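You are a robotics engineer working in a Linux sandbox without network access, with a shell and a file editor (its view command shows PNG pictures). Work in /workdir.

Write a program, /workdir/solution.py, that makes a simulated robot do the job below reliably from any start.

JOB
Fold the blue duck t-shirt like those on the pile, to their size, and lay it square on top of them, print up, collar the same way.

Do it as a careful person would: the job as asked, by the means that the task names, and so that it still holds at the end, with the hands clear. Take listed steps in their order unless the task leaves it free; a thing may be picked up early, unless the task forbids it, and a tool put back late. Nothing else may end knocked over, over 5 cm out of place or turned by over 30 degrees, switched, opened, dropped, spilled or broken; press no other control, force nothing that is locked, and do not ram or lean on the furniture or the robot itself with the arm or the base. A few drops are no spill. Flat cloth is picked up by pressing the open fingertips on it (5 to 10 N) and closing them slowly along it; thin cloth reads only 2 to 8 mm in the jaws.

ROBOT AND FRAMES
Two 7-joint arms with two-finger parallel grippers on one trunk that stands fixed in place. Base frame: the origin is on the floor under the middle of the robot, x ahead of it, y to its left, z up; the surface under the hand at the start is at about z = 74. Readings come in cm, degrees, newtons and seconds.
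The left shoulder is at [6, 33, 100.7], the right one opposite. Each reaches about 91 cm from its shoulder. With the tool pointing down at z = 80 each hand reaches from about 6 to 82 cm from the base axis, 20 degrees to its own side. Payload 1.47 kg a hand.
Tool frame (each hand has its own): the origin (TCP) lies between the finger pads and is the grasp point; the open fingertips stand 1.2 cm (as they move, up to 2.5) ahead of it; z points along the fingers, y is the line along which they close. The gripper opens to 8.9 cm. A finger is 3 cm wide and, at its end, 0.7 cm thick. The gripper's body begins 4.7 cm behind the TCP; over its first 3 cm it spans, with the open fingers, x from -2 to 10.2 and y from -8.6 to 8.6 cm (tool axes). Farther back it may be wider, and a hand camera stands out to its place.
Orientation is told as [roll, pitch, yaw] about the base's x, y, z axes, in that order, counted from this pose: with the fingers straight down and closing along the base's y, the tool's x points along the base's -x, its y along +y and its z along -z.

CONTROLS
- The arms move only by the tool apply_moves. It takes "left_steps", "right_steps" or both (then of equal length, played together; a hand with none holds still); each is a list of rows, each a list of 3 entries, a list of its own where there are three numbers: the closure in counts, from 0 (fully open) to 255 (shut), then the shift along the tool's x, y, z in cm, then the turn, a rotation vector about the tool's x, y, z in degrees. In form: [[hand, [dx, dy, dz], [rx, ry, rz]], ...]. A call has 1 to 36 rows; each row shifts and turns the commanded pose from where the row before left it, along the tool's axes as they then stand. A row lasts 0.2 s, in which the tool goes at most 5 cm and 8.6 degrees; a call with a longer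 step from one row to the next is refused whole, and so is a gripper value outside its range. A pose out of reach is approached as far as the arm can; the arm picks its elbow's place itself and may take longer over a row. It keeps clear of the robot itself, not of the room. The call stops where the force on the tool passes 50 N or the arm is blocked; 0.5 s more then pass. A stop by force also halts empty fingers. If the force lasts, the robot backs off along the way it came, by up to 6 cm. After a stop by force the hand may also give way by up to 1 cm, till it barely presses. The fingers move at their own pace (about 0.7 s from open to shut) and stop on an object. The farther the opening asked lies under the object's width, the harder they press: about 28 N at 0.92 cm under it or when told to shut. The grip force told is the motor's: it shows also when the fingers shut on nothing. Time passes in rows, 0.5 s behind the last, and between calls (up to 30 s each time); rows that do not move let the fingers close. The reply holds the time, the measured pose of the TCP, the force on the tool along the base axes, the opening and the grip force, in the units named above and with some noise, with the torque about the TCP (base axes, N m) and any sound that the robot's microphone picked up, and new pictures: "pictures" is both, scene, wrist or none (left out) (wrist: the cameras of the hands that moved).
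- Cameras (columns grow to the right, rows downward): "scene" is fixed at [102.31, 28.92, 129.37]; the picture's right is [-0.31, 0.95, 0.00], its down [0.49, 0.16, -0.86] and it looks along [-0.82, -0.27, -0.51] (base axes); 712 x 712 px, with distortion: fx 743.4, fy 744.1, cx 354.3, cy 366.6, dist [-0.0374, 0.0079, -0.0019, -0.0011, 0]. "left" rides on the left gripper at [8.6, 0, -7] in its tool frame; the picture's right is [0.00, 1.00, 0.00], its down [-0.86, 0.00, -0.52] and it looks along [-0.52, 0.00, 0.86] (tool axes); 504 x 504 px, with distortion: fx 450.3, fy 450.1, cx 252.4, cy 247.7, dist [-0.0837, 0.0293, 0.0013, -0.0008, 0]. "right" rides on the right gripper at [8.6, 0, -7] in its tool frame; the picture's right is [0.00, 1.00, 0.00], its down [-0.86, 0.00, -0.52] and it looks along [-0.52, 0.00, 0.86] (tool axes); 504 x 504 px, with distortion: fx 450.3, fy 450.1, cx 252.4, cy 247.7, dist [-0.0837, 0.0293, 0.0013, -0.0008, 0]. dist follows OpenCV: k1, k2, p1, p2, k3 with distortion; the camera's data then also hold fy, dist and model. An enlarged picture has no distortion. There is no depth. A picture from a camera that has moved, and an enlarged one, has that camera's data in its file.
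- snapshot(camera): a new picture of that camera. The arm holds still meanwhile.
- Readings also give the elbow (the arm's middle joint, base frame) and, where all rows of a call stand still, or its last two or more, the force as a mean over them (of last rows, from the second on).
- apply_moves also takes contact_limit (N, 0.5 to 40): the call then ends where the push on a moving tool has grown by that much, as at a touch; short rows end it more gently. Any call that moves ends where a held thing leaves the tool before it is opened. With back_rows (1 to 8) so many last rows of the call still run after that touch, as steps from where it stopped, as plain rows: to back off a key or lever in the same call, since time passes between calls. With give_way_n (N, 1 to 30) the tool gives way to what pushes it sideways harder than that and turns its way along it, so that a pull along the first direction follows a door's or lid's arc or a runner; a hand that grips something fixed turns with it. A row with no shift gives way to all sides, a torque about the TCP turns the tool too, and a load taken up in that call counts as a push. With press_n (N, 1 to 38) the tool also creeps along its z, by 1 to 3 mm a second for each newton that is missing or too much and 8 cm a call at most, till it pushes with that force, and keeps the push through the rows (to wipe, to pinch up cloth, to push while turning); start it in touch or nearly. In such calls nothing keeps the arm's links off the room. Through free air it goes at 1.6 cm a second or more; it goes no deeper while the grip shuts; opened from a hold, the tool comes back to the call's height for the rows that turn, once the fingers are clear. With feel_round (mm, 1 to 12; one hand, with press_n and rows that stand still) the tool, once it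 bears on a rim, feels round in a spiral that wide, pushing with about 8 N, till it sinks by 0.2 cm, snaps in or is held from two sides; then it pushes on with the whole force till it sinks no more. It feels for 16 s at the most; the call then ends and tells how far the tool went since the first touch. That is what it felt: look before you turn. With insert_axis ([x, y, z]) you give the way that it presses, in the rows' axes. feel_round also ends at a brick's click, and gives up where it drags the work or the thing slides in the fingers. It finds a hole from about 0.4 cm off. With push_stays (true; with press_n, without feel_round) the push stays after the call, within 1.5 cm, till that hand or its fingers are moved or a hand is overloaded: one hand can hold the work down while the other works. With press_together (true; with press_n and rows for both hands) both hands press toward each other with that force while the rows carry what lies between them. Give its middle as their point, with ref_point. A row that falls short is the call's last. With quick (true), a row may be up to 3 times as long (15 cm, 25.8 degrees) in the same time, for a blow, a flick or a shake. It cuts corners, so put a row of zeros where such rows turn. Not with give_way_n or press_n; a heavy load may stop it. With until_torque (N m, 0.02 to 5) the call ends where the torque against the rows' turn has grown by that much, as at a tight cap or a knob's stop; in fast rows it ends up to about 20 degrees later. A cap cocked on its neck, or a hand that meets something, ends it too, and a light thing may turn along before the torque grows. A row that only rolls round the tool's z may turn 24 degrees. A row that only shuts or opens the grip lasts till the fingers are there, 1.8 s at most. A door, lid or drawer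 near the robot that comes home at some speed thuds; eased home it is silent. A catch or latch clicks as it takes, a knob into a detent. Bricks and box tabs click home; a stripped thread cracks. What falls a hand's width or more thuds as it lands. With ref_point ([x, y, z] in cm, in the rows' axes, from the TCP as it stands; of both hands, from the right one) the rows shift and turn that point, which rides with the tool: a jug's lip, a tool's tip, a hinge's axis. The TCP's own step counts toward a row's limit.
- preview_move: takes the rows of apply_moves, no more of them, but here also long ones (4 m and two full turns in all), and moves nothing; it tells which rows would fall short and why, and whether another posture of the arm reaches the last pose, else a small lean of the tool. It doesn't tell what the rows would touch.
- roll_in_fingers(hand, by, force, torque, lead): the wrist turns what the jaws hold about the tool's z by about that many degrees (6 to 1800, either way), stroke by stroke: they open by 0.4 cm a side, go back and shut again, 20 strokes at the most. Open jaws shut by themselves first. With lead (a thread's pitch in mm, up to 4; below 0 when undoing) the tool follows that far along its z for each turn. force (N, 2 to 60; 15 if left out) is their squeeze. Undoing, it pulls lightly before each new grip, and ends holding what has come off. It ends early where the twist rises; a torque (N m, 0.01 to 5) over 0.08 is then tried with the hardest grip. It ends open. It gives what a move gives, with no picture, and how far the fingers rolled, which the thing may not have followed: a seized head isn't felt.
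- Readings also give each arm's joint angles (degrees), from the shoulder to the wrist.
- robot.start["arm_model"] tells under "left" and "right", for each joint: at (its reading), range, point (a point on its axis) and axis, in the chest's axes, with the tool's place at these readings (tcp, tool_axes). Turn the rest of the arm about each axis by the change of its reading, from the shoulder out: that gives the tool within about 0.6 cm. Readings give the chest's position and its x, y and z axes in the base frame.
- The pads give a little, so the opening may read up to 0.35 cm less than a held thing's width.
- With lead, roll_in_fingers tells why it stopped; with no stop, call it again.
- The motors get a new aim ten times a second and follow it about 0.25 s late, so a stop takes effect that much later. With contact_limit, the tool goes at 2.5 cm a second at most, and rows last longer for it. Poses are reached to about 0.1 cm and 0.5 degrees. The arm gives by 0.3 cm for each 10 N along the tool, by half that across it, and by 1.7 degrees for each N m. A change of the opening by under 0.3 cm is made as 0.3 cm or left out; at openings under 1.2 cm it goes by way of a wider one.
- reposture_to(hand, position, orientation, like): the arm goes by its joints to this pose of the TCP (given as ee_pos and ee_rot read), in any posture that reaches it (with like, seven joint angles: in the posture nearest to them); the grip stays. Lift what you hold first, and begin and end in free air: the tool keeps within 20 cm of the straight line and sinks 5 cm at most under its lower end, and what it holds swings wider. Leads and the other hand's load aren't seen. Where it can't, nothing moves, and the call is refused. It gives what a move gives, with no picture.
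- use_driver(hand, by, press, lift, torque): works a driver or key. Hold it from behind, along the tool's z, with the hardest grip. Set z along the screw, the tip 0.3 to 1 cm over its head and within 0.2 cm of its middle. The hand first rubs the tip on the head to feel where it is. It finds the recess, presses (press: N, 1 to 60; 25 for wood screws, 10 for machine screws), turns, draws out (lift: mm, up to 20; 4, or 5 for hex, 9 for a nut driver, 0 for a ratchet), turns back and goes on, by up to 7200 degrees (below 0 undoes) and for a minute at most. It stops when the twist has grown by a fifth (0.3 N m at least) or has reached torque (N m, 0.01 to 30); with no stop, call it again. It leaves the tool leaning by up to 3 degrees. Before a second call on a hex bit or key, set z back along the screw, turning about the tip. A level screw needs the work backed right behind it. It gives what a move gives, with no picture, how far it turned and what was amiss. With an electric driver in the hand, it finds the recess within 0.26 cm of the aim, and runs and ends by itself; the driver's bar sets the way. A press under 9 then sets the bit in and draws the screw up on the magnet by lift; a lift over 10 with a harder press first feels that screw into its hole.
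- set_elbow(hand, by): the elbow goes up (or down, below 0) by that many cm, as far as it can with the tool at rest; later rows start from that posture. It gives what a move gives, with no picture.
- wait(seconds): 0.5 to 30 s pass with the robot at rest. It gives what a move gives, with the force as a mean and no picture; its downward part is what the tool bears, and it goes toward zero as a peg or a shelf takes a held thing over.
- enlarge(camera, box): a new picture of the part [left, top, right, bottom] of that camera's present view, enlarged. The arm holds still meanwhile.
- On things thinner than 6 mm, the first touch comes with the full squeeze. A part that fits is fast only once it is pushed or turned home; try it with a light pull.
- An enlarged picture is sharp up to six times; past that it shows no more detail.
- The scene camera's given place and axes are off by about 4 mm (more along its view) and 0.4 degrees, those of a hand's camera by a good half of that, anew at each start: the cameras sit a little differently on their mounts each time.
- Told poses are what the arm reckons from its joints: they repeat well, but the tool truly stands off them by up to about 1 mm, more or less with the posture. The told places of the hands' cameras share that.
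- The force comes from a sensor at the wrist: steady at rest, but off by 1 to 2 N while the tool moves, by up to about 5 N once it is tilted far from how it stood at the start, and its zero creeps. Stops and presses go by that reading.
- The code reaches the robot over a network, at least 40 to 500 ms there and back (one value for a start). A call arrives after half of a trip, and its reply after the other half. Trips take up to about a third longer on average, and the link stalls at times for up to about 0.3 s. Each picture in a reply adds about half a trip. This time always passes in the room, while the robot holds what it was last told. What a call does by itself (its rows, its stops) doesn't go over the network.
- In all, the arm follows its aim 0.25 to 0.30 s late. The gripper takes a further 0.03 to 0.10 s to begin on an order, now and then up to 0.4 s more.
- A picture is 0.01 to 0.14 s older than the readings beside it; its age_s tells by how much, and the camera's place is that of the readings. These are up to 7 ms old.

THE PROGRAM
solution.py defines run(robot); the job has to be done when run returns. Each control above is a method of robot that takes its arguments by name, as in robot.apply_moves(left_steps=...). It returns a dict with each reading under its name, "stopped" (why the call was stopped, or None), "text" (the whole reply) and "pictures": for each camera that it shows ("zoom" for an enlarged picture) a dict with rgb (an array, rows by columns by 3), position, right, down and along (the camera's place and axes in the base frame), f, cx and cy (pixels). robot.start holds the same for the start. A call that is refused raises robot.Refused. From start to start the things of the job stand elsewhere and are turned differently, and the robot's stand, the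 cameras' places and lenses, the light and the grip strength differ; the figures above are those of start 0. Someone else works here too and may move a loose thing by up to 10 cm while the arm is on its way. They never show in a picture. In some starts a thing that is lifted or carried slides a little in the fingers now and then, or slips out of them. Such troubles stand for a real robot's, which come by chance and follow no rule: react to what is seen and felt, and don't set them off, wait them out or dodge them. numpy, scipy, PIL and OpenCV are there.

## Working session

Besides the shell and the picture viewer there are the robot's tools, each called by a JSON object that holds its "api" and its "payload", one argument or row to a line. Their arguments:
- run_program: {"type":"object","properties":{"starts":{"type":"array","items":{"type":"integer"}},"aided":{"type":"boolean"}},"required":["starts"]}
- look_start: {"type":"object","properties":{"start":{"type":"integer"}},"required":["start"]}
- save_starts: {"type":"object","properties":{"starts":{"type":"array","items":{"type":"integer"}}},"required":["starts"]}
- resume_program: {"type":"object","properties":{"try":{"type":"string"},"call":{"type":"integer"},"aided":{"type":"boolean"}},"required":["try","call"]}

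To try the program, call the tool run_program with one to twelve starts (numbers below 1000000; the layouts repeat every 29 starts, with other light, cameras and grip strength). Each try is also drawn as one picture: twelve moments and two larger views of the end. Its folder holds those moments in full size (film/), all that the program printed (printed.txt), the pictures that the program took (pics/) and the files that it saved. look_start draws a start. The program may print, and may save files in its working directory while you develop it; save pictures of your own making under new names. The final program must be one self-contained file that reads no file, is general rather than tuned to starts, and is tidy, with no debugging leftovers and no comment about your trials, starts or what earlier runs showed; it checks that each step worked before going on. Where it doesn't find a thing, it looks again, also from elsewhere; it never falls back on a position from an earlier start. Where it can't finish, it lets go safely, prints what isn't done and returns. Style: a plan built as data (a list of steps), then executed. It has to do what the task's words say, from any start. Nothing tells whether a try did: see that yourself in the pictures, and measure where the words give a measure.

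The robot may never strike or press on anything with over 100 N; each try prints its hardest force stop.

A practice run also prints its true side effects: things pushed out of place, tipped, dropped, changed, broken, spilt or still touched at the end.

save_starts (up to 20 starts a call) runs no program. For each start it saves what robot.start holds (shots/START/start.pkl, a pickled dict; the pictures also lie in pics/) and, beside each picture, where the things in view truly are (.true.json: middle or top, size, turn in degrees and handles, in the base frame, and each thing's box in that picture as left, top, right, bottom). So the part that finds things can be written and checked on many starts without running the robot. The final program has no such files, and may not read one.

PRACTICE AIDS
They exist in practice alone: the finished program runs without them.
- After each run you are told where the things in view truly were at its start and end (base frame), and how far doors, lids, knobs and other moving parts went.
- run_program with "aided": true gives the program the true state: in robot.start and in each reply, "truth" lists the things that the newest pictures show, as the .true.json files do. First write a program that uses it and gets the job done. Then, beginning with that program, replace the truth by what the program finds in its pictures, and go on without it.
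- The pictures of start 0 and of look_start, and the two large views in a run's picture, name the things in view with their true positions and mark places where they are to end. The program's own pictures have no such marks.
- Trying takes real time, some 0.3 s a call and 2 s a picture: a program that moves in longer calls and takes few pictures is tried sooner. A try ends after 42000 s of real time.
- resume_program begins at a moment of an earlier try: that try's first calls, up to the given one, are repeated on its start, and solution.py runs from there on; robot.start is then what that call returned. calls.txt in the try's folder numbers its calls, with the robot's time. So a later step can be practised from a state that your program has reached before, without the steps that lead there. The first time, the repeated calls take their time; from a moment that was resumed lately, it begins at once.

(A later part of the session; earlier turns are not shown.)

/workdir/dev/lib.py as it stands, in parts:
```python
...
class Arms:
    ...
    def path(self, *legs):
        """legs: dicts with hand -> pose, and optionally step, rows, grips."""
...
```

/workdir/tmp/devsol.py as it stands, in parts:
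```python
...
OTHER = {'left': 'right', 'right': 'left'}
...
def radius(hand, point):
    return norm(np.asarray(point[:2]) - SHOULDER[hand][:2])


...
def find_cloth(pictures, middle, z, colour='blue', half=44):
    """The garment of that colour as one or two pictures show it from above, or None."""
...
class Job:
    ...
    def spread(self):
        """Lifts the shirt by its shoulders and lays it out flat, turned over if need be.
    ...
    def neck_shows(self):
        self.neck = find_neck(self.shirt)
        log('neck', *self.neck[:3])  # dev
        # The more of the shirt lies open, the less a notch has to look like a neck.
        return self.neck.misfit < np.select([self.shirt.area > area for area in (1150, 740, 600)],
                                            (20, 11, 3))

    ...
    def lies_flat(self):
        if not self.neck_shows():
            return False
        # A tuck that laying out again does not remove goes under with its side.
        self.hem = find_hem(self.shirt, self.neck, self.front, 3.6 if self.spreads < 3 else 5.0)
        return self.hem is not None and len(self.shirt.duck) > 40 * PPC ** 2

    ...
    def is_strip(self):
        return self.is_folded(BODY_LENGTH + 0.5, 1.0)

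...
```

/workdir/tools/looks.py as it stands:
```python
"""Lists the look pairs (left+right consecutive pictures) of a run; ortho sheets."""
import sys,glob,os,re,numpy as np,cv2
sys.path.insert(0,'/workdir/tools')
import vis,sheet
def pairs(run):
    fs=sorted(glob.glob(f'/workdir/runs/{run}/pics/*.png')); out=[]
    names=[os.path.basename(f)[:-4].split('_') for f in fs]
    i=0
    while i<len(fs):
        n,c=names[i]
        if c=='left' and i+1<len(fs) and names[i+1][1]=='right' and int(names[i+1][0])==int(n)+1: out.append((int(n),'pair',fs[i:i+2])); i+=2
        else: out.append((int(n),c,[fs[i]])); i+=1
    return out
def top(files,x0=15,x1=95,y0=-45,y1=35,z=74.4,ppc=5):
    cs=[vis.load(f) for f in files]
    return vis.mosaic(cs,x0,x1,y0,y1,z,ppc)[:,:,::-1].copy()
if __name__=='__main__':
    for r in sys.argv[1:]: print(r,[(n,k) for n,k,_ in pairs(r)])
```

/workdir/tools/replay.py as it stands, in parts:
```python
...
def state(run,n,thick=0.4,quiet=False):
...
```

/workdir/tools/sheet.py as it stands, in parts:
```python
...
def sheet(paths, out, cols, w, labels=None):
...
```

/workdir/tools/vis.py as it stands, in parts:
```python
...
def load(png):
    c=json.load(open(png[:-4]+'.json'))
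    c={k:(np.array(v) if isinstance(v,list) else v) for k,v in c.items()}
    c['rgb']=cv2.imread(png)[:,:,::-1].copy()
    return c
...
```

```bash
cd /workdir && cat dev/p?.py > tmp/devsol.py && for n in 65 80 95 110; do echo "== $n"; python tools/replay.py 031_start463 $n spread 2>&1 | cut -c1-200 | grep -v "^take" ; done; cat runs/028_start426/printed.txt; python tools/looks.py 028_start426 031_start463
```

```text
== 65
22.60585286301039 47.8308845735685
neck 0.1 [52.9, 15.2] 28.2
flat 54.2 skew 26.0 sides [[-5.5, -4.9, -5.5, 0.0], [4.3, 2.2, 0.0, 0.0]] 8 ends [-24.0, -25.5, -34.0, -35.5, -29.1, -23.7, -17.7] 7
shoulders [45.7, 23.5] [55.3, 4.5] (np.float64(50.168115502149874), np.float64(6.0)) (np.float64(4.596919120672155), np.float64(6.0)) span 19.2 sure False print False
choose spread 576 120 cost 3.8 strain 1.4 {14: 1.4} 1 -71.9 180 [42.6, 25.3] (1, 0)
lift l [43.9, 22.2, 89.8, 296.9, 7.2, -14.3] r [53.2, 3.9, 89.8, -63.1, -7.2, 14.3] d=19.2
lift l [49.2, 20.3, 107.2, 286.1, 4.4, -15.4] r [54.9, 0.6, 107.2, -73.9, -4.4, 15.4] d=19.2
lift l [58.4, 16.3, 114.9, 268.1, -0.5, -16.0] r [57.7, -4.2, 114.9, -91.9, 0.5, 16.0] d=19.2
lift l [68.4, 10.6, 114.7, 246.6, 14.3, -22.3] r [61.1, -8.6, 114.9, -113.4, 6.4, 14.7] d=19.2
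lift l [77.8, 3.6, 114.2, 225.0, 34.8, -30.6] r [65.0, -11.6, 114.9, -135.0, 11.3, 11.3] d=19.2
lay l [57.2, 25.2, 85.3, 225.0, -0.7, -21.9] r [42.7, 10.7, 85.3, -135.0, 21.9, 0.7] d=19.2
lay l [49.1, 33.3, 77.6, 225.0, 6.4, -29.0] r [34.6, 18.8, 77.6, -135.0, 29.0, -6.4] d=19.2
lay l [48.9, 33.5, 77.7, 225.0, 6.4, -29.0] r [34.4, 19.0, 77.7, -135.0, 29.0, -6.4] d=19.2
lay l [48.3, 34.1, 77.9, 225.0, 6.4, -29.0] r [33.8, 19.7, 77.9, -135.0, 29.0, -6.4] d=19.2
lay l [45.9, 36.5, 77.9, 225.0, 6.4, -29.0] r [31.5, 22.0, 77.9, -135.0, 29.0, -6.4] d=19.2
lay l [45.2, 37.2, 85.6, 225.0, 6.4, -29.0] r [30.8, 22.7, 85.6, -135.0, 29.0, -6.4] d=19.2
lay l [45.2, 42.2, 96.4, 225.0, 0.0, 0.0] r [25.9, 6.7, 96.4, -135.0, 0.0, 0.0] d=40.4
  settle t=8.6 real=2  L [44.9 27.6 96.5] Fz0 o=8.9 j[  8 -14   0 132   0  62 148] R [37.2 -9.0 124.0] Fz0 o=8.9 j[ 38 -43  -4 127  10  54  -6]
  settle t=11.1 real=2  L [44.9 27.6 96.5] Fz0 o=8.9 j[  8 -14   0 132   0  62 148] R [44.6 -7.9 96.5] Fz0 o=8.9 j[ 33  -2   0 119   0  62 -62]
   t=14.6 real=2  L [44.0 21.5 76.6] Fz0 o=0.4 j[ 12  10   4 144  -2  26 158] R [52.7 4.3 76.6] Fz0 o=0.4 j[ 37  39   2  96  -1  45 -55]
   t=18.3 real=2  L [77.8 3.6 114.2] Fz0 o=0.4 j[13 33  9 63 17 42 56] R [65.0 -11.6 114.9] Fz0 o=0.4 j[ 18  22  -1  62   8  81 -28]
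pull 0.0 -0.0
   t=23.6 real=2  L [45.2 42.2 96.5] Fz0 o=3.0 j[-24 -13  10 130   2  62  30] R [25.9 6.7 96.5] Fz0 o=3.0 j[ 53  -5  10 122   1  62  18]
== 80
22.60585286301039 47.8308845735685
neck 1.2 [38.3, 30.0] -222.2
flat -247.7 skew -25.6 sides [[-5.2, -2.4, -0.6, 0.0], [8.7, 8.9, 7.5, 0.0]] 8 ends [-19.0, -26.2, -31.0, -34.0, -33.3, -24.3, -22.4] 7
shoulders [32.9, 21.3] [47.3, 36.0] (np.float64(-214.99248637966753), np.float64(5.5)) (np.float64(-247.62307634661292), np.float64(6.0)) span 18.7 sure False print False
choose spread 576 120 cost 2.3 strain 2.5 {14: 2.5} -1 -0.7 0 [42.6, 29.3] (0, 0)
lift l [48.7, 34.3, 89.8, 225.7, -11.2, -11.5] r [34.7, 19.9, 89.8, -134.3, 11.2, 11.5] d=18.7
lift l [53.3, 30.1, 107.2, 225.6, -11.2, -11.4] r [39.3, 15.8, 107.2, -134.4, 11.2, 11.4] d=18.7
lift l [60.6, 23.3, 114.9, 225.4, -1.4, -13.2] r [46.9, 8.9, 114.9, -134.6, 11.2, 11.4] d=18.7
lift l [69.1, 15.3, 114.7, 225.2, 15.6, -19.2] r [56.0, 0.7, 114.9, -134.8, 11.3, 11.4] d=18.7
lift l [77.7, 7.3, 114.3, 225.0, 31.9, -27.2] r [65.1, -7.5, 114.8, -135.0, 13.1, 12.1] d=18.7
lay l [57.0, 29.1, 85.3, 225.0, -0.7, -21.9] r [42.8, 14.9, 85.3, -135.0, 21.9, 0.7] d=18.7
lay l [49.0, 37.1, 77.6, 225.0, 6.4, -29.0] r [34.8, 23.0, 77.6, -135.0, 29.0, -6.4] d=18.7
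lay l [48.8, 37.4, 77.7, 225.0, 6.4, -29.0] r [34.6, 23.2, 77.7, -135.0, 29.0, -6.4] d=18.7
lay l [48.1, 38.0, 77.9, 225.0, 6.4, -29.0] r [33.9, 23.8, 77.9, -135.0, 29.0, -6.4] d=18.7
lay l [45.8, 40.3, 77.9, 225.0, 6.4, -29.0] r [31.6, 26.1, 77.9, -135.0, 29.0, -6.4] d=18.7
lay l [45.1, 41.0, 85.6, 225.0, 6.4, -29.0] r [30.9, 26.9, 85.6, -135.0, 29.0, -6.4] d=18.7
lay l [45.1, 46.0, 96.4, 225.0, 0.0, 0.0] r [26.3, 10.8, 96.4, -135.0, 0.0, 0.0] d=39.9
  settle t=8.6 real=2  L [47.8 39.9 96.5] Fz0 o=8.9 j[ -9  -9   0 127   0  62  13] R [39.9 3.0 124.0] Fz0 o=8.9 j[ 47 -25  -2 116   9  46  -6]
  settle t=11.1 real=2  L [47.8 39.9 96.5] Fz0 o=8.9 j[ -9  -9   0 127   0  62  13] R [28.4 4.9 96.5] Fz0 o=8.9 j[ 60  -5   0 123   0  62   4]
   t=14.6 real=2  L [48.3 33.6 76.6] Fz0 o=0.4 j[ -5  13   4 139  -2  28  23] R [35.1 19.8 76.6] Fz0 o=0.4 j[60 40  1 95 -1 45  7]
     WARN arms close 3.6 row 12 body/camera
   t=18.3 real=2  L [77.7 7.3 114.3] Fz0 o=0.4 j[ 9 33 11 60 13 49 56] R [65.1 -7.5 114.8] Fz0 o=0.4 j[ 32  24 -18  61  15  79 -28]
pull 0.0 -0.0
   t=23.6 real=2  L [45.1 46.0 96.5] Fz0 o=3.0 j[-30 -11  10 129   2  62  25] R [26.3 10.8 96.5] Fz0 o=3.0 j[ 76   3 -10 114   1  63  20]
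     WARN arms close 2.8 row 16 upper/wrist
== 95
22.60585286301039 47.8308845735685
neck 0.4 [38.7, 30.0] -220.7
flat -243.5 skew -22.8 sides [[-5.5, -4.3, -2.6, 0.0], [6.5, 7.0, 6.7, 0.0]] 8 ends [-17.1, -24.3, -32.5, -35.2, -34.3, -23.3, 0.0] 7
shoulders [33.6, 20.4] [47.7, 35.6] (np.float64(-190.1059530822958), np.float64(6.0)) (np.float64(-233.93778982141563), np.float64(6.0)) span 19.2 sure False print False
choose spread 576 120 cost 2.8 strain 0.7 {14: 0.7} -1 -2.2 0 [42.6, 25.3] (0, 0)
lift l [49.3, 34.0, 89.8, 227.2, -10.9, -11.7] r [35.3, 19.0, 89.8, -132.8, 10.9, 11.7] d=19.2
lift l [53.8, 29.4, 107.2, 226.8, -10.9, -11.7] r [39.8, 14.4, 107.2, -133.2, 10.9, 11.7] d=19.2
lift l [61.0, 21.7, 114.9, 226.3, -1.3, -13.7] r [47.2, 6.7, 114.9, -133.7, 11.1, 11.6] d=19.2
lift l [69.4, 12.6, 114.7, 225.6, 15.4, -20.3] r [56.1, -2.4, 114.9, -134.4, 11.2, 11.4] d=19.2
lift l [77.8, 3.6, 114.2, 225.0, 34.8, -30.6] r [65.0, -11.6, 114.9, -135.0, 11.3, 11.3] d=19.2
lay l [57.2, 25.2, 85.3, 225.0, -0.7, -21.9] r [42.7, 10.7, 85.3, -135.0, 21.9, 0.7] d=19.2
lay l [49.1, 33.3, 77.6, 225.0, 6.4, -29.0] r [34.6, 18.8, 77.6, -135.0, 29.0, -6.4] d=19.2
lay l [48.9, 33.5, 77.7, 225.0, 6.4, -29.0] r [34.4, 19.0, 77.7, -135.0, 29.0, -6.4] d=19.2
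lay l [48.3, 34.1, 77.9, 225.0, 6.4, -29.0] r [33.8, 19.7, 77.9, -135.0, 29.0, -6.4] d=19.2
lay l [45.9, 36.5, 77.9, 225.0, 6.4, -29.0] r [31.5, 22.0, 77.9, -135.0, 29.0, -6.4] d=19.2
lay l [45.2, 37.2, 85.6, 225.0, 6.4, -29.0] r [30.8, 22.7, 85.6, -135.0, 29.0, -6.4] d=19.2
lay l [45.2, 42.2, 96.4, 225.0, 0.0, 0.0] r [25.9, 6.7, 96.4, -135.0, 0.0, 0.0] d=40.4
  settle t=8.6 real=2  L [48.4 39.6 96.5] Fz0 o=8.9 j[ -9  -7   0 125   0  62  27] R [41.5 3.7 124.0] Fz0 o=8.9 j[ 46 -22  -2 113  10  45  -6]
  settle t=11.1 real=2  L [48.4 39.6 96.5] Fz0 o=8.9 j[ -9  -7   0 125   0  62  27] R [29.1 4.7 96.5] Fz0 o=8.9 j[ 58  -5   0 123   0  62 -21]
   t=14.6 real=2  L [49.3 33.5 76.6] Fz0 o=0.4 j[ -4  15   4 137  -2  28  37] R [36.2 19.9 76.6] Fz0 o=0.4 j[ 60  41   1  93  -1  46 -19]
   t=18.5 real=2  L [77.8 3.6 114.2] Fz0 o=0.4 j[10 34 14 63 13 41 57] R [65.0 -11.6 114.9] Fz0 o=0.4 j[ 34  24 -25  62  19  83 -33]
pull 0.0 -0.0
   t=23.8 real=2  L [45.2 42.2 96.5] Fz0 o=3.0 j[-31 -13  16 130   4  62  28] R [25.9 6.7 96.5] Fz0 o=3.0 j[ 81  -5 -17 122  -2  62  20]
== 110
22.60585286301039 47.8308845735685
neck 0.4 [38.8, 29.9] -223.5
flat -221.8 skew 1.7 sides [[-15.6, -15.6, -15.7, -15.9], [15.6, 15.7, 15.7, 15.8]] 8 ends [-42.4, -42.6, -42.5, -42.5, -42.7, -42.7, -42.7] 7
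shoulders [32.7, 17.2] [51.0, 37.0] (np.float64(-184.65285845001307), np.float64(9.5)) (np.float64(-253.74516972676264), np.float64(9.5)) span 25.4 sure True print False
choose spread 576 120 cost 9.4 strain 0.0 {} -1 -2.2 180 [62.6, 5.3] (0, 0)
lift l [52.5, 35.4, 89.8, 227.2, -10.9, -11.7] r [34.3, 15.8, 89.8, -132.8, 10.9, 11.7] d=25.4
lift l [51.0, 36.8, 107.2, 226.9, -10.9, -11.7] r [32.7, 17.2, 107.2, -133.1, 10.9, 11.7] d=25.4
lift l [48.5, 39.0, 114.9, 226.3, -11.0, -11.6] r [30.0, 19.7, 114.9, -133.7, 11.0, 11.6] d=25.4
lift l [45.4, 41.8, 114.9, 225.7, -11.2, -11.4] r [26.7, 22.6, 114.9, -134.3, 11.2, 11.4] d=25.4
lift l [42.4, 44.5, 114.9, 225.0, -11.3, -11.3] r [23.4, 25.6, 114.9, -135.0, 11.3, 11.3] d=25.4
lay l [64.6, 22.2, 85.3, 225.0, -18.0, -1.4] r [45.8, 3.2, 85.3, -135.0, 0.7, 21.9] d=25.4
lay l [71.7, 14.4, 77.9, 225.0, -2.1, -1.3] r [53.9, -4.8, 77.6, -135.0, -6.4, 29.0] d=25.4
lay l [71.8, 14.2, 78.0, 225.0, -0.2, -1.9] r [54.1, -5.1, 77.7, -135.0, -6.4, 29.0] d=25.4
lay l [72.4, 13.6, 78.2, 225.0, 1.7, -2.7] r [54.7, -5.7, 77.9, -135.0, -6.4, 29.0] d=25.4
lay l [74.5, 11.4, 78.2, 225.0, 7.2, -5.2] r [57.1, -8.0, 77.9, -135.0, -6.4, 29.0] d=25.4
lay l [75.1, 10.7, 85.9, 225.0, 9.1, -6.0] r [57.8, -8.7, 85.6, -135.0, -6.4, 29.0] d=25.4
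lay l [63.7, 19.4, 96.4, 225.0, 0.0, 0.0] r [46.9, -18.8, 96.4, -135.0, 0.0, 0.0] d=41.7
  settle t=8.6 real=2  L [50.9 40.8 96.5] Fz0 o=8.9 j[-10  -2   0 120   0  62   6] R [49.3 0.3 124.0] Fz0 o=8.9 j[ 37 -14  -3 106  14  46  -9]
  settle t=11.1 real=2  L [50.9 40.8 96.5] Fz0 o=8.9 j[-10  -2   0 120   0  62   6] R [28.1 1.6 96.5] Fz0 o=8.9 j[ 58 -11   0 129   0  62 -28]
   t=14.6 real=2  L [51.7 34.5 76.6] Fz0 o=0.4 j[ -5  18   3 132  -2  30  16] R [35.3 17.0 76.6] Fz0 o=0.4 j[ 59  36   1 102  -1  42 -25]
   t=18.3 real=2  L [42.4 44.5 114.9] Fz0 o=0.4 j[-16  -4  -6  90   6 109  25] R [23.4 25.6 114.9] Fz0 o=0.4 j[79 18 -4 68 -7 80 31]
pull 0.0 -0.0
   t=23.4 real=2  L [63.7 19.4 96.5] Fz0 o=3.0 j[ 9 24  5 85 -2 70 60] R [46.9 -18.8 96.5] Fz0 o=3.0 j[ 43  -7 -23 125  -3  62 -23]
lay it flat, print up: the result does not look right
shake the shirt out: the result does not look right
shake the shirt out: the result does not look right
lay it flat, print up: stopped in row 17 (left hand): the arm was blocked (arm near the other arm); the commanded pose is now the measured one
lay it on the pile: the result does not look right
shake the shirt out: the result does not look right
shake the shirt out: the result does not look right
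lay it flat, print up: the result does not look right
lay it flat, print up: stopped in row 17 (left hand): the arm was blocked (arm near the other arm); the commanded pose is now the measured one
lay it flat, print up: the result does not look right
lay it flat, print up: the result does not look right
lay it flat, print up: the result does not look right
lay it flat, print up: the result does not look right
shake the shirt out: the result does not look right
028_start426 [(0, 'left'), (0, 'right'), (0, 'scene'), (4, 'pair'), (7, 'right'), (10, 'right'), (12, 'right'), (17, 'pair'), (32, 'pair'), (37, 'pair'), (45, 'left'), (45, 'right'), (53, 'left'), (53, 'right'), (64, 'pair'), (77, 'pair'), (83, 'pair'), (90, 'left'), (90, 'right'), (100, 'pair'), (106, 'pair'), (113, 'left'), (113, 'right'), (123, 'pair'), (128, 'pair'), (135, 'left'), (135, 'right'), (145, 'pair'), (159, 'pair'), (170, 'pair'), (182, 'pair'), (186, 'right'), (188, 'right'), (190, 'right'), (200, 'right'), (204, 'right'), (208, 'right'), (213, 'left'), (213, 'right'), (219, 'pair'), (225, 'left'), (225, 'right'), (231, 'pair'), (238, 'left'), (238, 'right'), (243, 'left'), (243, 'right'), (252, 'pair'), (257, 'pair'), (264, 'left'), (264, 'right'), (273, 'pair'), (278, 'pair'), (284, 'left'), (284, 'right'), (290, 'left'), (290, 'right'), (299, 'pair'), (309, 'pair'), (314, 'pair'), (321, 'left'), (321, 'right'), (330, 'pair'), (342, 'pair'), (347, 'pair'), (354, 'left'), (354, 'right'), (362, 'pair'), (373, 'pair'), (378, 'pair'), (385, 'left'), (385, 'right'), (393, 'pair'), (404, 'pair'), (409, 'pair'), (415, 'left'), (415, 'right'), (424, 'pair'), (434, 'pair'), (439, 'pair'), (445, 'left'), (445, 'right'), (454, 'pair'), (459, 'pair'), (465, 'left'), (465, 'right'), (474, 'pair'), (484, 'pair'),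 (495, 'pair'), (505, 'pair'), (509, 'right'), (511, 'right'), (513, 'right'), (522, 'right'), (526, 'pair'), (537, 'pair'), (542, 'right')]
031_start463 [(0, 'left'), (0, 'right'), (0, 'scene'), (4, 'pair'), (7, 'right'), (10, 'right'), (12, 'right'), (17, 'pair'), (32, 'pair'), (37, 'pair'), (45, 'left'), (45, 'right'), (53, 'left'), (53, 'right'), (65, 'pair'), (80, 'pair'), (95, 'pair'), (110, 'pair'), (122, 'pair'), (134, 'pair'), (146, 'pair'), (150, 'right'), (152, 'right'), (154, 'right'), (164, 'right'), (168, 'pair'), (180, 'pair'), (186, 'right')]
```

```bash
cd /workdir && cat tools/seq.py; cat tools/flow.py; cat tools/sheet.py; cat tools/vis.py
```

```text
"""Maps the looks of a log to picture files: list of (step, n, files, logline)."""
import re,sys; sys.path.insert(0,'/workdir/tools')
import looks
def seq(run):
    # pairs after the tray was parked, in order; 'look' lines in order
    t=open(f'/workdir/runs/{run}/log.txt').read().split('\n')
    calls=[l for l in open(f'/workdir/runs/{run}/calls.txt') if re.match(r'\s*\d+',l)]
    return t,calls
if __name__=='__main__':
    t,c=seq(sys.argv[1]); print(''.join(x[:110].rstrip()+'\n' for x in c[:50])); print(looks.pairs(sys.argv[1])[:3])
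"""Dry run of the whole plan with made-up outlines. usage: flow.py F L [variant] [up|down|sure] [-v] [-m] [-r(edo)]"""
import sys,pickle,time,numpy as np,io
sys.path[:0]=['/workdir/tools','/workdir']
import mock, solution as S
K=pickle.load(open('/workdir/tmp/cloths.pkl','rb'))
def moved(c,frm,a0,to,a1,duck=True):
    R=S.frame(a0).T@S.frame(a1); f=lambda p:(p-frm)@R+to
    m=f(c[1]); return S.Cloth(f(c[0]),m,c[2],m+np.zeros((4000 if duck else 0,2)),True)
def rect(m,a,l,w,duck=True):
    t=np.linspace(-.5,.5,int(l*4),endpoint=False); u=np.linspace(-.5,.5,int(w*4),endpoint=False)
    P=np.concatenate([np.stack([t*l,-w/2+0*t],1),np.stack([l/2+0*u,u*w],1),np.stack([-t*l,w/2+0*t],1),np.stack([-l/2+0*u,-u*w],1)])
    return S.Cloth(m+P@S.frame(a),np.array(m,float),l*w*.96,m+(l/2-14.3)*S.towards(a)+np.zeros((4000 if duck else 0,2)),True)
def flow(F,L,variant=1,face='up',verbose=False,mirror=False,redo=None):
    m=mock.Mock(0,render=False); out=[]; W=dict(kind='heap',tray=np.array([F+22.,L-35,-75]),up=face!='down',n=0,redo=redo)
    S.log=lambda *a: out.append(' '.join(str(np.round(x,1).tolist() if isinstance(x,(np.ndarray,float)) else x) for x in a))
    job=S.Job(m); job.variant=variant
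    def cloth(pics,middle,z,colour='blue',**k):
        if colour=='green': return rect(np.array([F+21.,L-116]),2,21.3,17.3)
        k=W['kind']
        if k=='heap': return rect(W['tray'][:2],0,20,20)
        if k=='lump': return rect(W['at'],20,22,16)
        if k=='rope':
            h=W['hand']; p=job.arms.aim[h][:2]; n=W['len']
            return rect(p-[0,S.SIDE[h]*n/2],90,n,3)
        if k=='diag':
            c=moved(K['008_start1/pics/024'],np.array([54.,-3]),0,W['at'],0,face=='sure')
            if mirror: f=lambda p:p*[1,-1]+[0,2*W['at'][1]]; c=c._replace(outline=f(c.outline)[::-1],middle=f(c.middle))
            return c._replace(area=850)
        if k=='flat': return moved(K['009_start1/pics/053'],np.array([56.,-.6]),184,W['at'],job.heading,W['up'])
        if k=='strip': return rect(W['at'],job.heading,42.5,16.3)
        return rect(W['at'],job.heading,21.5,16.3)
    S.find_cloth=cloth; S.find_tray=lambda *a:W['tray'].copy(); S.find_edges=lambda *a:(float(F),float(L)); S.find_height=lambda *a:77.7
    pics=job.pictures
    def pictures(place,h,*a):
        fr=sys._getframe(1)
        if fr.f_code.co_name=='slide_tray' and 'end' in fr.f_locals: W['tray']=np.array(fr.f_locals['goal'],float)
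        return pics(place,h,*a)
    job.pictures=pictures
    rope=job.lay_rope
    W['lens']=[22,37,42.5] if mirror else [22,42.5]
    def lay_rope(h,*a): W.update(kind='rope',hand=h,len=W['lens'].pop(0) if W['lens'] else 42.5); return rope(h,*a)
    job.lay_rope=lay_rope
    ch=job.arms.choose
    def choose(o,b,f):
        r=ch(o,b,f)
        if 'spread' in b.__qualname__ and r[2]: W['up']=not W['up']
        return r
    job.arms.choose=choose
    look=job.look
    def look2(*a):
        fr=sys._getframe(1); name=fr.f_code.co_name
        k={2:'diag',3:'flat',4:'strip',5:'packet',6:'packet'}.get(fr.f_locals['index']) if name=='attempt' else None
        if name=='grab' and W['kind']=='rope': k='lump'
        if k=='diag': W['up']=face!='down'
        if k: W.update(kind=k,at=job.place.copy())
        r=look(*a)
        if name=='attempt' and '-2' in sys.argv: look(*S.PLAN[fr.f_locals['index']].views[-1])
        return r
    job.look=look2
    t=time.time(); i=0; n=0
    while i<len(S.PLAN) and n<22:
        j=S.attempt(job,i); n+=1
        if W['redo'] is not None and i==W['redo'][0] and j>i:
            j=W['redo'][1]; W['redo']=None; W['lens']=[8,14,24,42.5] if i>3 else []; out.append('SETBACK (made up)')
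        i=j
    keep=out
    if not verbose:
        keep=[];step=''
        for l in out:
            if l.startswith('STEP'): step=l[5:20]
            elif l.startswith(('choose','SETBACK','grab')): keep.append('  '+l)
            elif 'WARN' in l: keep.append(f'     {step}: {l.strip()}')
    return f'== F={F} L={L} v{variant} {face} mirror={mirror} steps={n} done={i==len(S.PLAN)} sim={m.t:.0f} cpu={time.time()-t:.0f}\n'+'\n'.join(l[:200] for l in keep)
if __name__=='__main__':
    a=[x for x in sys.argv[1:] if x[0]!='-']
    print(flow(int(a[0]),int(a[1]),int(a[2]) if len(a)>2 else 1,a[3] if len(a)>3 else 'up','-v' in sys.argv,'-m' in sys.argv,eval(a[4]) if len(a)>4 else None))
import sys, cv2, numpy as np
def sheet(paths, out, cols, w, labels=None):
    ims=[]
    for i,p in enumerate(paths):
        im=cv2.imread(p) if isinstance(p,str) else p
        s=w/max(im.shape[:2])
        im=cv2.resize(im,None,fx=s,fy=s,interpolation=cv2.INTER_AREA)
        t=np.zeros((w,w,3),np.uint8); t[:im.shape[0],:im.shape[1]]=im[:w,:w]
        lab=labels[i] if labels else (p.split('/')[-1] if isinstance(p,str) else str(i))
        cv2.putText(t,lab,(4,16),0,0.5,(0,0,0),3); cv2.putText(t,lab,(4,16),0,0.5,(0,255,255),1)
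        ims.append(t)
    while len(ims)%cols: ims.append(np.zeros_like(ims[0]))
    cv2.imwrite(out,np.vstack([np.hstack(ims[i:i+cols]) for i in range(0,len(ims),cols)]))
if __name__=='__main__':
    sheet(sys.argv[4:],sys.argv[1],int(sys.argv[2]),int(sys.argv[3]))
import numpy as np, cv2, json
def load(png):
    c=json.load(open(png[:-4]+'.json'))
    c={k:(np.array(v) if isinstance(v,list) else v) for k,v in c.items()}
    c['rgb']=cv2.imread(png)[:,:,::-1].copy()
    return c
def project(c,P):
    P=np.asarray(P,float)
    d=P-c['position']
    z=d@c['along']; zz=np.maximum(z,1e-3)
    x=d@c['right']/zz; y=d@c['down']/zz
    r2=x*x+y*y
    k=c.get('dist')
    if k is not None:
        k1,k2,p1,p2,k3=k
        g=1+k1*r2+k2*r2*r2+k3*r2**3
        x,y=x*g+2*p1*x*y+p2*(r2+2*x*x), y*g+p1*(r2+2*y*y)+2*p2*x*y
    u=c['f']*x+c['cx']; v=c.get('fy',c['f'])*y+c['cy']
    bad=(z<1)|(r2>1.2)
    return np.stack([np.where(bad,-1e4,u),np.where(bad,-1e4,v)],-1)
def ortho(c,x0,x1,y0,y1,z=74,ppc=8):
    # picture as robot sees: up = +x, right = -y
    xs=x1-(np.arange(int((x1-x0)*ppc))+.5)/ppc; ys=y1-(np.arange(int((y1-y0)*ppc))+.5)/ppc
    X,Y=np.meshgrid(xs,ys,indexing='ij')
    uv=project(c,np.stack([X,Y,np.full_like(X,z)],-1)).astype(np.float32)
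    im=cv2.remap(c['rgb'],uv[...,0],uv[...,1],cv2.INTER_LINEAR)
    h,w=c['rgb'].shape[:2]
    ok=(uv[...,0]>0)&(uv[...,0]<w-1)&(uv[...,1]>0)&(uv[...,1]<h-1)
    if w==504: ok&=~((uv[...,1]>310)&((uv[...,0]<100)|(uv[...,0]>400)))
    return im,ok,uv
def grid(im,x0,x1,y0,y1,ppc,step=10):
    im=im.copy()
    for x in range(int(np.ceil(x0/step))*step,int(x1)+1,step):
        r=int((x1-x)*ppc); cv2.line(im,(0,r),(im.shape[1],r),(255,255,255),1); cv2.putText(im,str(x),(2,r-2),0,.45,(255,0,255),1)
    for y in range(int(np.ceil(y0/step))*step,int(y1)+1,step):
        r=int((y1-y)*ppc); cv2.line(im,(r,0),(r,im.shape[0]),(255,255,255),1); cv2.putText(im,str(y),(r+2,12),0,.45,(255,0,255),1)
    return im
def mosaic(cs,x0,x1,y0,y1,z=74,ppc=8):
    best=None
    for c in cs:
        im,ok,uv=ortho(c,x0,x1,y0,y1,z,ppc)
        s=np.where(ok,np.linalg.norm(uv-[c['cx'],c['cy']],axis=-1),1e9)
        if best is None: best=s; out=im*ok[...,None]
        else:
            m=s<best; out[m]=im[m]; best=np.minimum(best,s)
    return out.astype(np.uint8)
```

```bash
cd /workdir && cat > tmp/w1.py <<'E'
import sys; sys.path[:0]=['/workdir/tools','/workdir']
import looks,sheet,vis,numpy as np,cv2,solution as S
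run='031_start463'
P={n:f for n,k,f in looks.pairs(run)}
ims=[];labs=[]
for n,z,h in ((110,74.4,32),(122,74.4,32),(134,74.8,26),(146,75.2,15),(168,79.4,15),(186,79.4,15)):
    cs=[vis.load(f) for f in P[n]]
    c=cs[-1]; at=(c['position']+c['along']*(z-c['position'][2])/c['along'][2])[:2]
    sh=S.find_cloth(cs,at,z)
    if sh is None: print(n,None); continue
    x,y=sh.middle
    ims.append(looks.top(P[n],x-h,x+h,y-h,y+h,z=z,ppc=int(500/2/h)+1)); labs.append(str(n)); print(n,sh.middle,sh.area)
sheet.sheet(ims,'tmp/a.png',3,500,labs)
E
python tmp/w1.py; python tools/verify.py tmp/v.png $(ls runs | grep ^031_)
```

```text
110 [55.28265175 15.26696882] 1302.484375
122 [49.33412694 18.87281357] 1304.046875
134 [53.94774667  6.27467251] 676.71875
146 [58.12219603  6.45434075] 377.34375
168 [ 42.94358086 -63.40834905] 382.1875
186 [ 42.8328034 -63.2780409] 368.171875
 436 looks 2 pile 21.8x17.8 shirt 22.3x17.4 turn  -1.6 corner miss 0.7 over pile 0.6 bulge 0.3 fill 0.95 duck 83 at [-3.3 -1. ] green duck [-3.9 -0.1]
 437 looks 2 pile 21.3x17.5 shirt 22.0x18.4 turn  -1.0 corner miss 1.1 over pile 1.6 bulge 1.2 fill 0.95 duck 84 at [-3.5 -1.7] green duck [-3.7 -0.1]
 438 looks 2 pile 21.3x17.3 shirt 21.6x17.1 turn  -2.3 corner miss 0.9 over pile 0.9 bulge 0.7 fill 0.95 duck 87 at [-3.1 -0.8] green duck [-3.7 -0.2]
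 440 looks 2 pile 21.4x17.5 shirt 21.8x17.1 turn  -4.0 corner miss 1.5 over pile 1.1 bulge 1.0 fill 0.94 duck 88 at [-3.3  0.5] green duck [-3.7 -0.2]
 441 looks 2 pile 21.3x17.5 shirt 21.9x16.5 turn   1.0 corner miss 1.2 over pile 1.4 bulge 0.7 fill 0.96 duck 81 at [-3.7 -1.4] green duck [-3.7 -0.2]
 444 looks 2 pile 21.3x17.4 shirt 21.2x16.7 turn   2.0 corner miss 0.9 over pile 0.8 bulge 0.6 fill 0.97 duck 83 at [-3.4 -0.5] green duck [-3.8 -0.1]
 448 looks 2 pile 21.5x17.6 shirt 21.8x16.3 turn  -2.3 corner miss 1.4 over pile 0.6 bulge 1.2 fill 0.96 duck 75 at [-4.2 -2.3] green duck [-3.8 -0.2]
 452 looks 2 pile 21.2x17.4 shirt 23.0x17.1 turn  -3.3 corner miss 1.6 over pile 1.6 bulge 0.5 fill 0.95 duck 81 at [-2.6 -0.3] green duck [-3.8 -0.1]
 453 looks 2 pile 21.2x17.4 shirt 21.7x17.3 turn  -0.3 corner miss 0.5 over pile 0.8 bulge 0.8 fill 0.95 duck 84 at [-4.5  0.2] green duck [-3.8 -0.2]
 455 looks 2 pile 21.1x17.4 shirt 22.0x17.0 turn  -0.2 corner miss 0.7 over pile 0.7 bulge 0.3 fill 0.95 duck 87 at [-2.6 -0.1] green duck [-3.7 -0.1]
 463 looks 2 pile 21.2x17.4 shirt 22.0x17.4 turn  -2.0 corner miss 1.1 over pile 1.3 bulge 1.1 fill 0.95 duck 85 at [-3.7  0.9] green duck [-3.8 -0.2]
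 477 looks 2 pile 21.4x17.6 shirt 22.4x16.8 turn  -3.8 corner miss 1.6 over pile 1.2 bulge 0.6 fill 0.96 duck 84 at [-4.1 -0.5] green duck [-3.7 -0.2]
```

View /workdir/tmp/a.png

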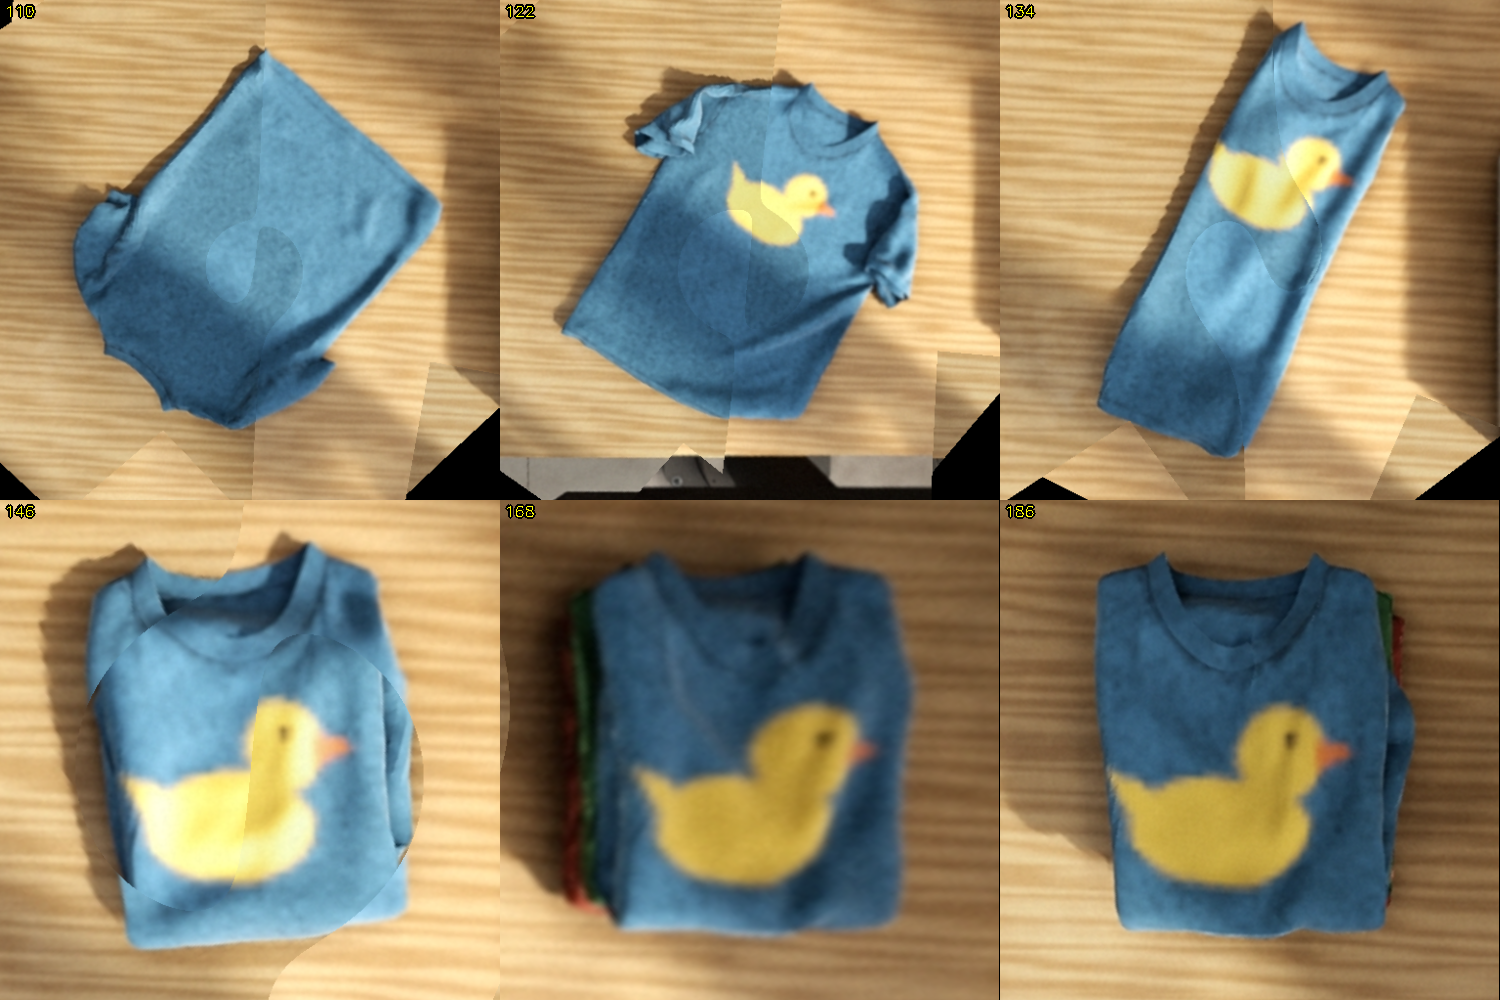

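```bash
cd /workdir && cat > tmp/w2.py <<'E'
import sys,os,pickle; sys.path[:0]=['/workdir/tools','/workdir','/workdir/tmp']
import replay,looks,numpy as np,devsol as S
from multiprocessing import Pool
def one(a):
    run,n=a
    try:
        job,m,out=replay.state(run,n)
        job.pattern=np.zeros((1,2))
        if not job.neck_shows() : return None
        if job.lies_flat(): return None
        if job.shirt.area<600 or job.is_strip.__call__ is None: return None
        got={}
        def show(stages,place): got['s']=stages
        job.perform=show
        job.spread()
        r=[]
        for name,legs in zip(('take','lift','lay'),got['s']):
            d=min((S.radius(S.OTHER[h],p),h,round(p[2])) for l in legs for h,p in l.poses.items())
            r.append(f'{name} {d[0]:.1f} {d[1][0]} z{d[2]}')
        ch=[l for l in out if l.startswith('choose')]
        return (d[0],run,n,round(job.front),round(job.left),' | '.join(r),ch[-1][7:110])
    except S.Setback as e: return None
    except Exception as e: return None
if __name__=='__main__':
    runs=[r for r in sorted(os.listdir('runs')) if r[:3] in ('028','031','027')]
    jobs=[(r,n) for r in runs for n,k,f in looks.pairs(r) if k=='pair' and n>40]
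    print(len(jobs),os.cpu_count())
    with Pool(2) as p: R=[x for x in p.map(one,jobs,4) if x]
    pickle.dump(R,open('tmp/w2.pkl','wb'))
    for x in sorted(R)[:45]: print(*x[1:])
    print(len(R))
E
time python tmp/w2.py
```

```text
374 2
031_start463 80 23 48 take 30.6 r z76 | lift 31.5 r z90 | lay 25.7 r z86 spread 576 120 cost 2.3 strain 2.5 {14: 2.5} -1 -0.7 0 [42.6, 29.3] (0, 0)
028_start426 362 23 48 take 57.0 r z77 | lift 57.3 r z90 | lay 26.1 r z86 spread 576 120 cost 2.5 strain 2.1 {14: 2.1} 1 -3.6 180 [43.1, 29.0] (0, 0)
028_start426 393 23 48 take 56.6 r z77 | lift 56.8 r z90 | lay 26.1 r z86 spread 576 120 cost 2.5 strain 2.1 {14: 2.1} 1 -0.9 180 [43.1, 29.0] (0, 0)
028_start426 145 23 48 take 58.7 r z77 | lift 59.0 r z90 | lay 26.1 r z86 spread 576 120 cost 2.5 strain 2.1 {14: 2.1} 1 -3.4 180 [43.1, 29.0] (0, 0)
028_start426 330 23 48 take 58.4 r z77 | lift 58.6 r z90 | lay 26.1 r z86 spread 576 120 cost 2.5 strain 2.1 {14: 2.1} 1 -4.3 180 [43.1, 29.0] (0, 0)
031_start463 65 23 48 take 54.8 r z77 | lift 55.4 r z90 | lay 26.8 r z86 spread 576 120 cost 3.8 strain 1.4 {14: 1.4} 1 -71.9 180 [42.6, 25.3] (1, 0)
031_start463 95 23 48 take 31.5 r z76 | lift 32.5 r z90 | lay 26.8 r z86 spread 576 120 cost 2.8 strain 0.7 {14: 0.7} -1 -2.2 0 [42.6, 25.3] (0, 0)
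027_start294 61 28 27 take 58.8 l z77 | lift 59.1 l z90 | lay 27.4 l z86 spread 576 240 cost 9.6 strain 1.5 {14: 1.5} 1 25.8 180 [44.0, -23.5] (0, 0)
028_start426 64 23 48 take 58.1 r z77 | lift 58.0 r z90 | lay 27.4 r z86 spread 576 120 cost 4.1 strain 2.3 {1: 0.9, 14: 1.4} 1 -76.8 180 [43.1, 25.0] (1, 0)
028_start426 299 23 48 take 57.4 r z96 | lift 58.8 r z90 | lay 27.4 r z86 spread 576 120 cost 4.1 strain 2.6 {1: 2.4} 1 -86.5 180 [43.1, 25.0] (1, 0)
028_start426 424 23 48 take 55.9 r z77 | lift 56.0 r z90 | lay 27.4 r z86 spread 576 120 cost 3.1 strain 1.3 {14: 1.3} 1 -4.2 180 [43.1, 25.0] (0, 0)
031_start441 145 33 22 take 60.7 l z77 | lift 60.8 l z90 | lay 28.0 l z86 spread 576 240 cost 10.8 strain 1.5 {14: 1.5} 1 16.3 180 [45.3, -25.5] (0, 0)
031_start441 110 33 22 take 44.7 r z77 | lift 47.4 r z90 | lay 30.3 l z86 spread 1152 600 cost 12.1 strain 17.1 {14: 17.1} 1 -34.8 180 [45.3, -25.5] (0, 0)
028_start417 158 33 32 take 60.9 l z77 | lift 61.1 l z90 | lay 34.5 l z86 spread 576 240 cost 10.8 strain 1.8 {14: 1.7} 1 -1.5 180 [45.1, -14.4] (0, 0)
027_start301 100 34 32 take 41.0 l z76 | lift 42.0 l z90 | lay 34.9 l z86 spread 576 240 cost 10.8 strain 1.8 {14: 1.8} -1 -1.1 0 [45.6, -14.5] (0, 0)
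027_start301 75 34 32 take 41.4 l z76 | lift 42.4 l z90 | lay 34.9 l z86 spread 576 240 cost 10.8 strain 1.0 {14: 1.0} -1 -4.0 0 [45.6, -14.5] (0, 0)
027_start301 88 34 32 take 40.9 l z76 | lift 41.9 l z90 | lay 34.9 l z86 spread 576 240 cost 10.8 strain 2.0 {14: 2.0} -1 -0.9 0 [45.6, -14.5] (0, 0)
028_start421 196 38 37 take 43.7 r z76 | lift 44.8 r z90 | lay 35.8 r z86 spread 576 120 cost 5.1 strain 0.0 {} -1 1.4 0 [50.2, 18.7] (0, 0)
028_start406 138 33 42 take 60.3 r z96 | lift 61.4 r z90 | lay 36.2 l z86 spread 576 240 cost 12.7 strain 2.6 {3: 0.7, 11: 0.6, 14: 1.4} 1 17.6 180 [44.9, -8.1] (0, 0)
031_start440 94 38 17 take 61.1 l z77 | lift 61.3 l z90 | lay 36.4 l z86 spread 576 240 cost 15.6 strain 1.7 {14: 1.7} 1 18.0 180 [53.9, -25.5] (0, 0)
027_start308 64 38 44 take 63.1 l z77 | lift 63.5 l z90 | lay 36.9 r z86 spread 576 120 cost 6.2 strain 5.4 {1: 3.5, 4: 0.5, 14: 1.5} 1 -71.7 180 [50.1, 17.7] (1, 0)
027_start308 77 38 44 take 41.7 r z76 | lift 42.8 r z90 | lay 36.9 r z86 spread 576 120 cost 5.2 strain 2.3 {4: 0.4, 14: 2.0} -1 -4.5 0 [50.1, 17.7] (0, 0)
027_start308 89 38 44 take 41.8 r z76 | lift 42.7 r z90 | lay 36.9 r z86 spread 576 120 cost 5.2 strain 3.0 {4: 0.4, 14: 2.6} -1 -4.1 0 [50.1, 17.7] (0, 0)
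031_start477 131 43 32 take 43.1 r z76 | lift 43.4 r z90 | lay 37.0 r z86 spread 576 120 cost 7.5 strain 1.4 {14: 1.4} -1 3.1 0 [55.2, 21.6] (0, 0)
028_start411 132 39 17 take 58.9 l z77 | lift 59.0 l z90 | lay 37.2 l z86 spread 576 240 cost 15.8 strain 1.9 {14: 1.9} 1 3.1 180 [54.7, -25.5] (0, 0)
031_start453 192 38 43 take 64.4 l z96 | lift 66.2 l z90 | lay 37.6 r z86 spread 576 120 cost 5.2 strain 0.3 {} 1 -1.7 180 [50.0, 16.1] (0, 0)
027_start301 62 34 32 take 57.3 l z77 | lift 57.6 l z90 | lay 38.2 l z86 spread 576 240 cost 11.1 strain 1.6 {14: 1.3} 1 13.0 180 [49.6, -14.5] (0, 0)
028_start419 256 43 33 take 65.3 l z96 | lift 67.9 l z90 | lay 38.5 r z86 spread 576 360 cost 7.0 strain 17.4 {0: 12.1, 2: 4.9, 3: 0.4} 1 -17.7 180 [55.1, 22.0] (0, 0)
028_start421 184 38 37 take 72.1 r z96 | lift 75.3 r z90 | lay 38.5 r z86 spread 576 120 cost 5.3 strain 3.3 {14: 3.1} 1 -71.6 180 [50.2, 14.7] (0, 0)
031_start477 119 43 32 take 65.9 l z96 | lift 67.6 l z90 | lay 38.6 r z86 spread 576 120 cost 6.9 strain 0.0 {} 1 -28.4 180 [55.2, 21.6] (0, 0)
028_start408 117 43 32 take 44.2 r z76 | lift 44.8 r z90 | lay 38.7 r z86 spread 576 120 cost 7.0 strain 2.9 {14: 2.9} -1 -2.6 0 [55.3, 21.8] (0, 0)
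028_start408 87 43 32 take 44.1 r z76 | lift 44.8 r z90 | lay 38.7 r z86 spread 576 120 cost 7.0 strain 2.0 {14: 2.0} -1 -0.9 0 [55.3, 21.8] (0, 0)
028_start408 112 43 32 take 44.2 r z76 | lift 44.8 r z90 | lay 38.7 r z86 spread 576 120 cost 7.0 strain 2.9 {14: 2.9} -1 -2.6 0 [55.3, 21.8] (0, 0)
028_start408 61 43 32 take 62.3 l z77 | lift 62.6 l z90 | lay 38.7 r z86 spread 576 120 cost 8.0 strain 5.2 {1: 4.3, 14: 0.9} 1 -87.7 180 [55.3, 21.8] (1, 0)
027_start303 63 43 32 take 63.7 l z77 | lift 64.0 l z90 | lay 38.7 r z86 spread 576 120 cost 7.9 strain 8.3 {1: 6.9, 14: 1.4} 1 -100.4 180 [55.3, 21.6] (1, 0)
028_start408 74 43 32 take 43.7 r z76 | lift 44.8 r z90 | lay 38.8 r z86 spread 576 120 cost 7.2 strain 2.2 {14: 2.2} -1 0.9 0 [55.3, 21.8] (0, 0)
031_start453 147 38 43 take 50.4 r z77 | lift 52.1 r z90 | lay 38.9 l z86 spread 1152 600 cost 13.9 strain 12.3 {12: 4.6, 14: 7.5} 1 -9.7 180 [50.0, -11.9] (0, 0)
028_start408 99 43 32 take 44.3 r z76 | lift 45.1 r z90 | lay 39.0 r z86 spread 576 120 cost 7.2 strain 3.0 {14: 3.0} -1 -2.6 0 [55.3, 21.8] (0, 0)
028_start406 150 33 42 take 44.6 l z76 | lift 45.7 l z90 | lay 39.6 l z86 spread 576 360 cost 14.4 strain 1.1 {3: 0.4, 11: 0.7} -1 -11.4 0 [40.9, -4.1] (0, 0)
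031_start453 133 38 43 take 48.2 r z77 | lift 50.2 r z90 | lay 39.6 l z86 spread 1152 600 cost 17.3 strain 13.1 {11: 0.5, 14: 12.5} 1 -30.3 180 [46.0, -7.9] (0, 0)
028_start419 198 43 33 take 60.5 r z96 | lift 61.3 r z90 | lay 39.7 l z86 spread 576 120 cost 13.2 strain 1.1 {10: 0.7, 14: 0.4} 1 6.7 180 [55.1, -18.0] (0, 0)
027_start303 258 43 32 take 66.2 l z77 | lift 66.3 l z90 | lay 39.8 l z86 spread 576 120 cost 13.2 strain 0.6 {10: 0.6} 1 17.3 180 [55.3, -18.4] (0, 0)
031_start453 159 38 43 take 45.1 l z76 | lift 45.8 l z90 | lay 40.8 l z86 spread 576 480 cost 13.5 strain 18.4 {9: 2.9, 10: 2.1, 14: 13.4} -1 -1.0 0 [50.0, -7.9] (0, 0)
031_start437 90 43 32 take 62.1 l z96 | lift 64.1 l z77 | lay 41.6 l z86 draw_near 756 120 cost 17.9 strain 2.1 {14: 2.1} 45 [69.7, -10.7] 19 225
028_start419 111 43 33 take 66.1 l z96 | lift 67.3 l z77 | lay 42.9 l z86 draw_near 756 120 cost 14.8 strain 0.2 {} 30 [65.7, -2.2] 19 225
98
real	7m32.868s
user	13m2.091s
sys	1m35.687s
```

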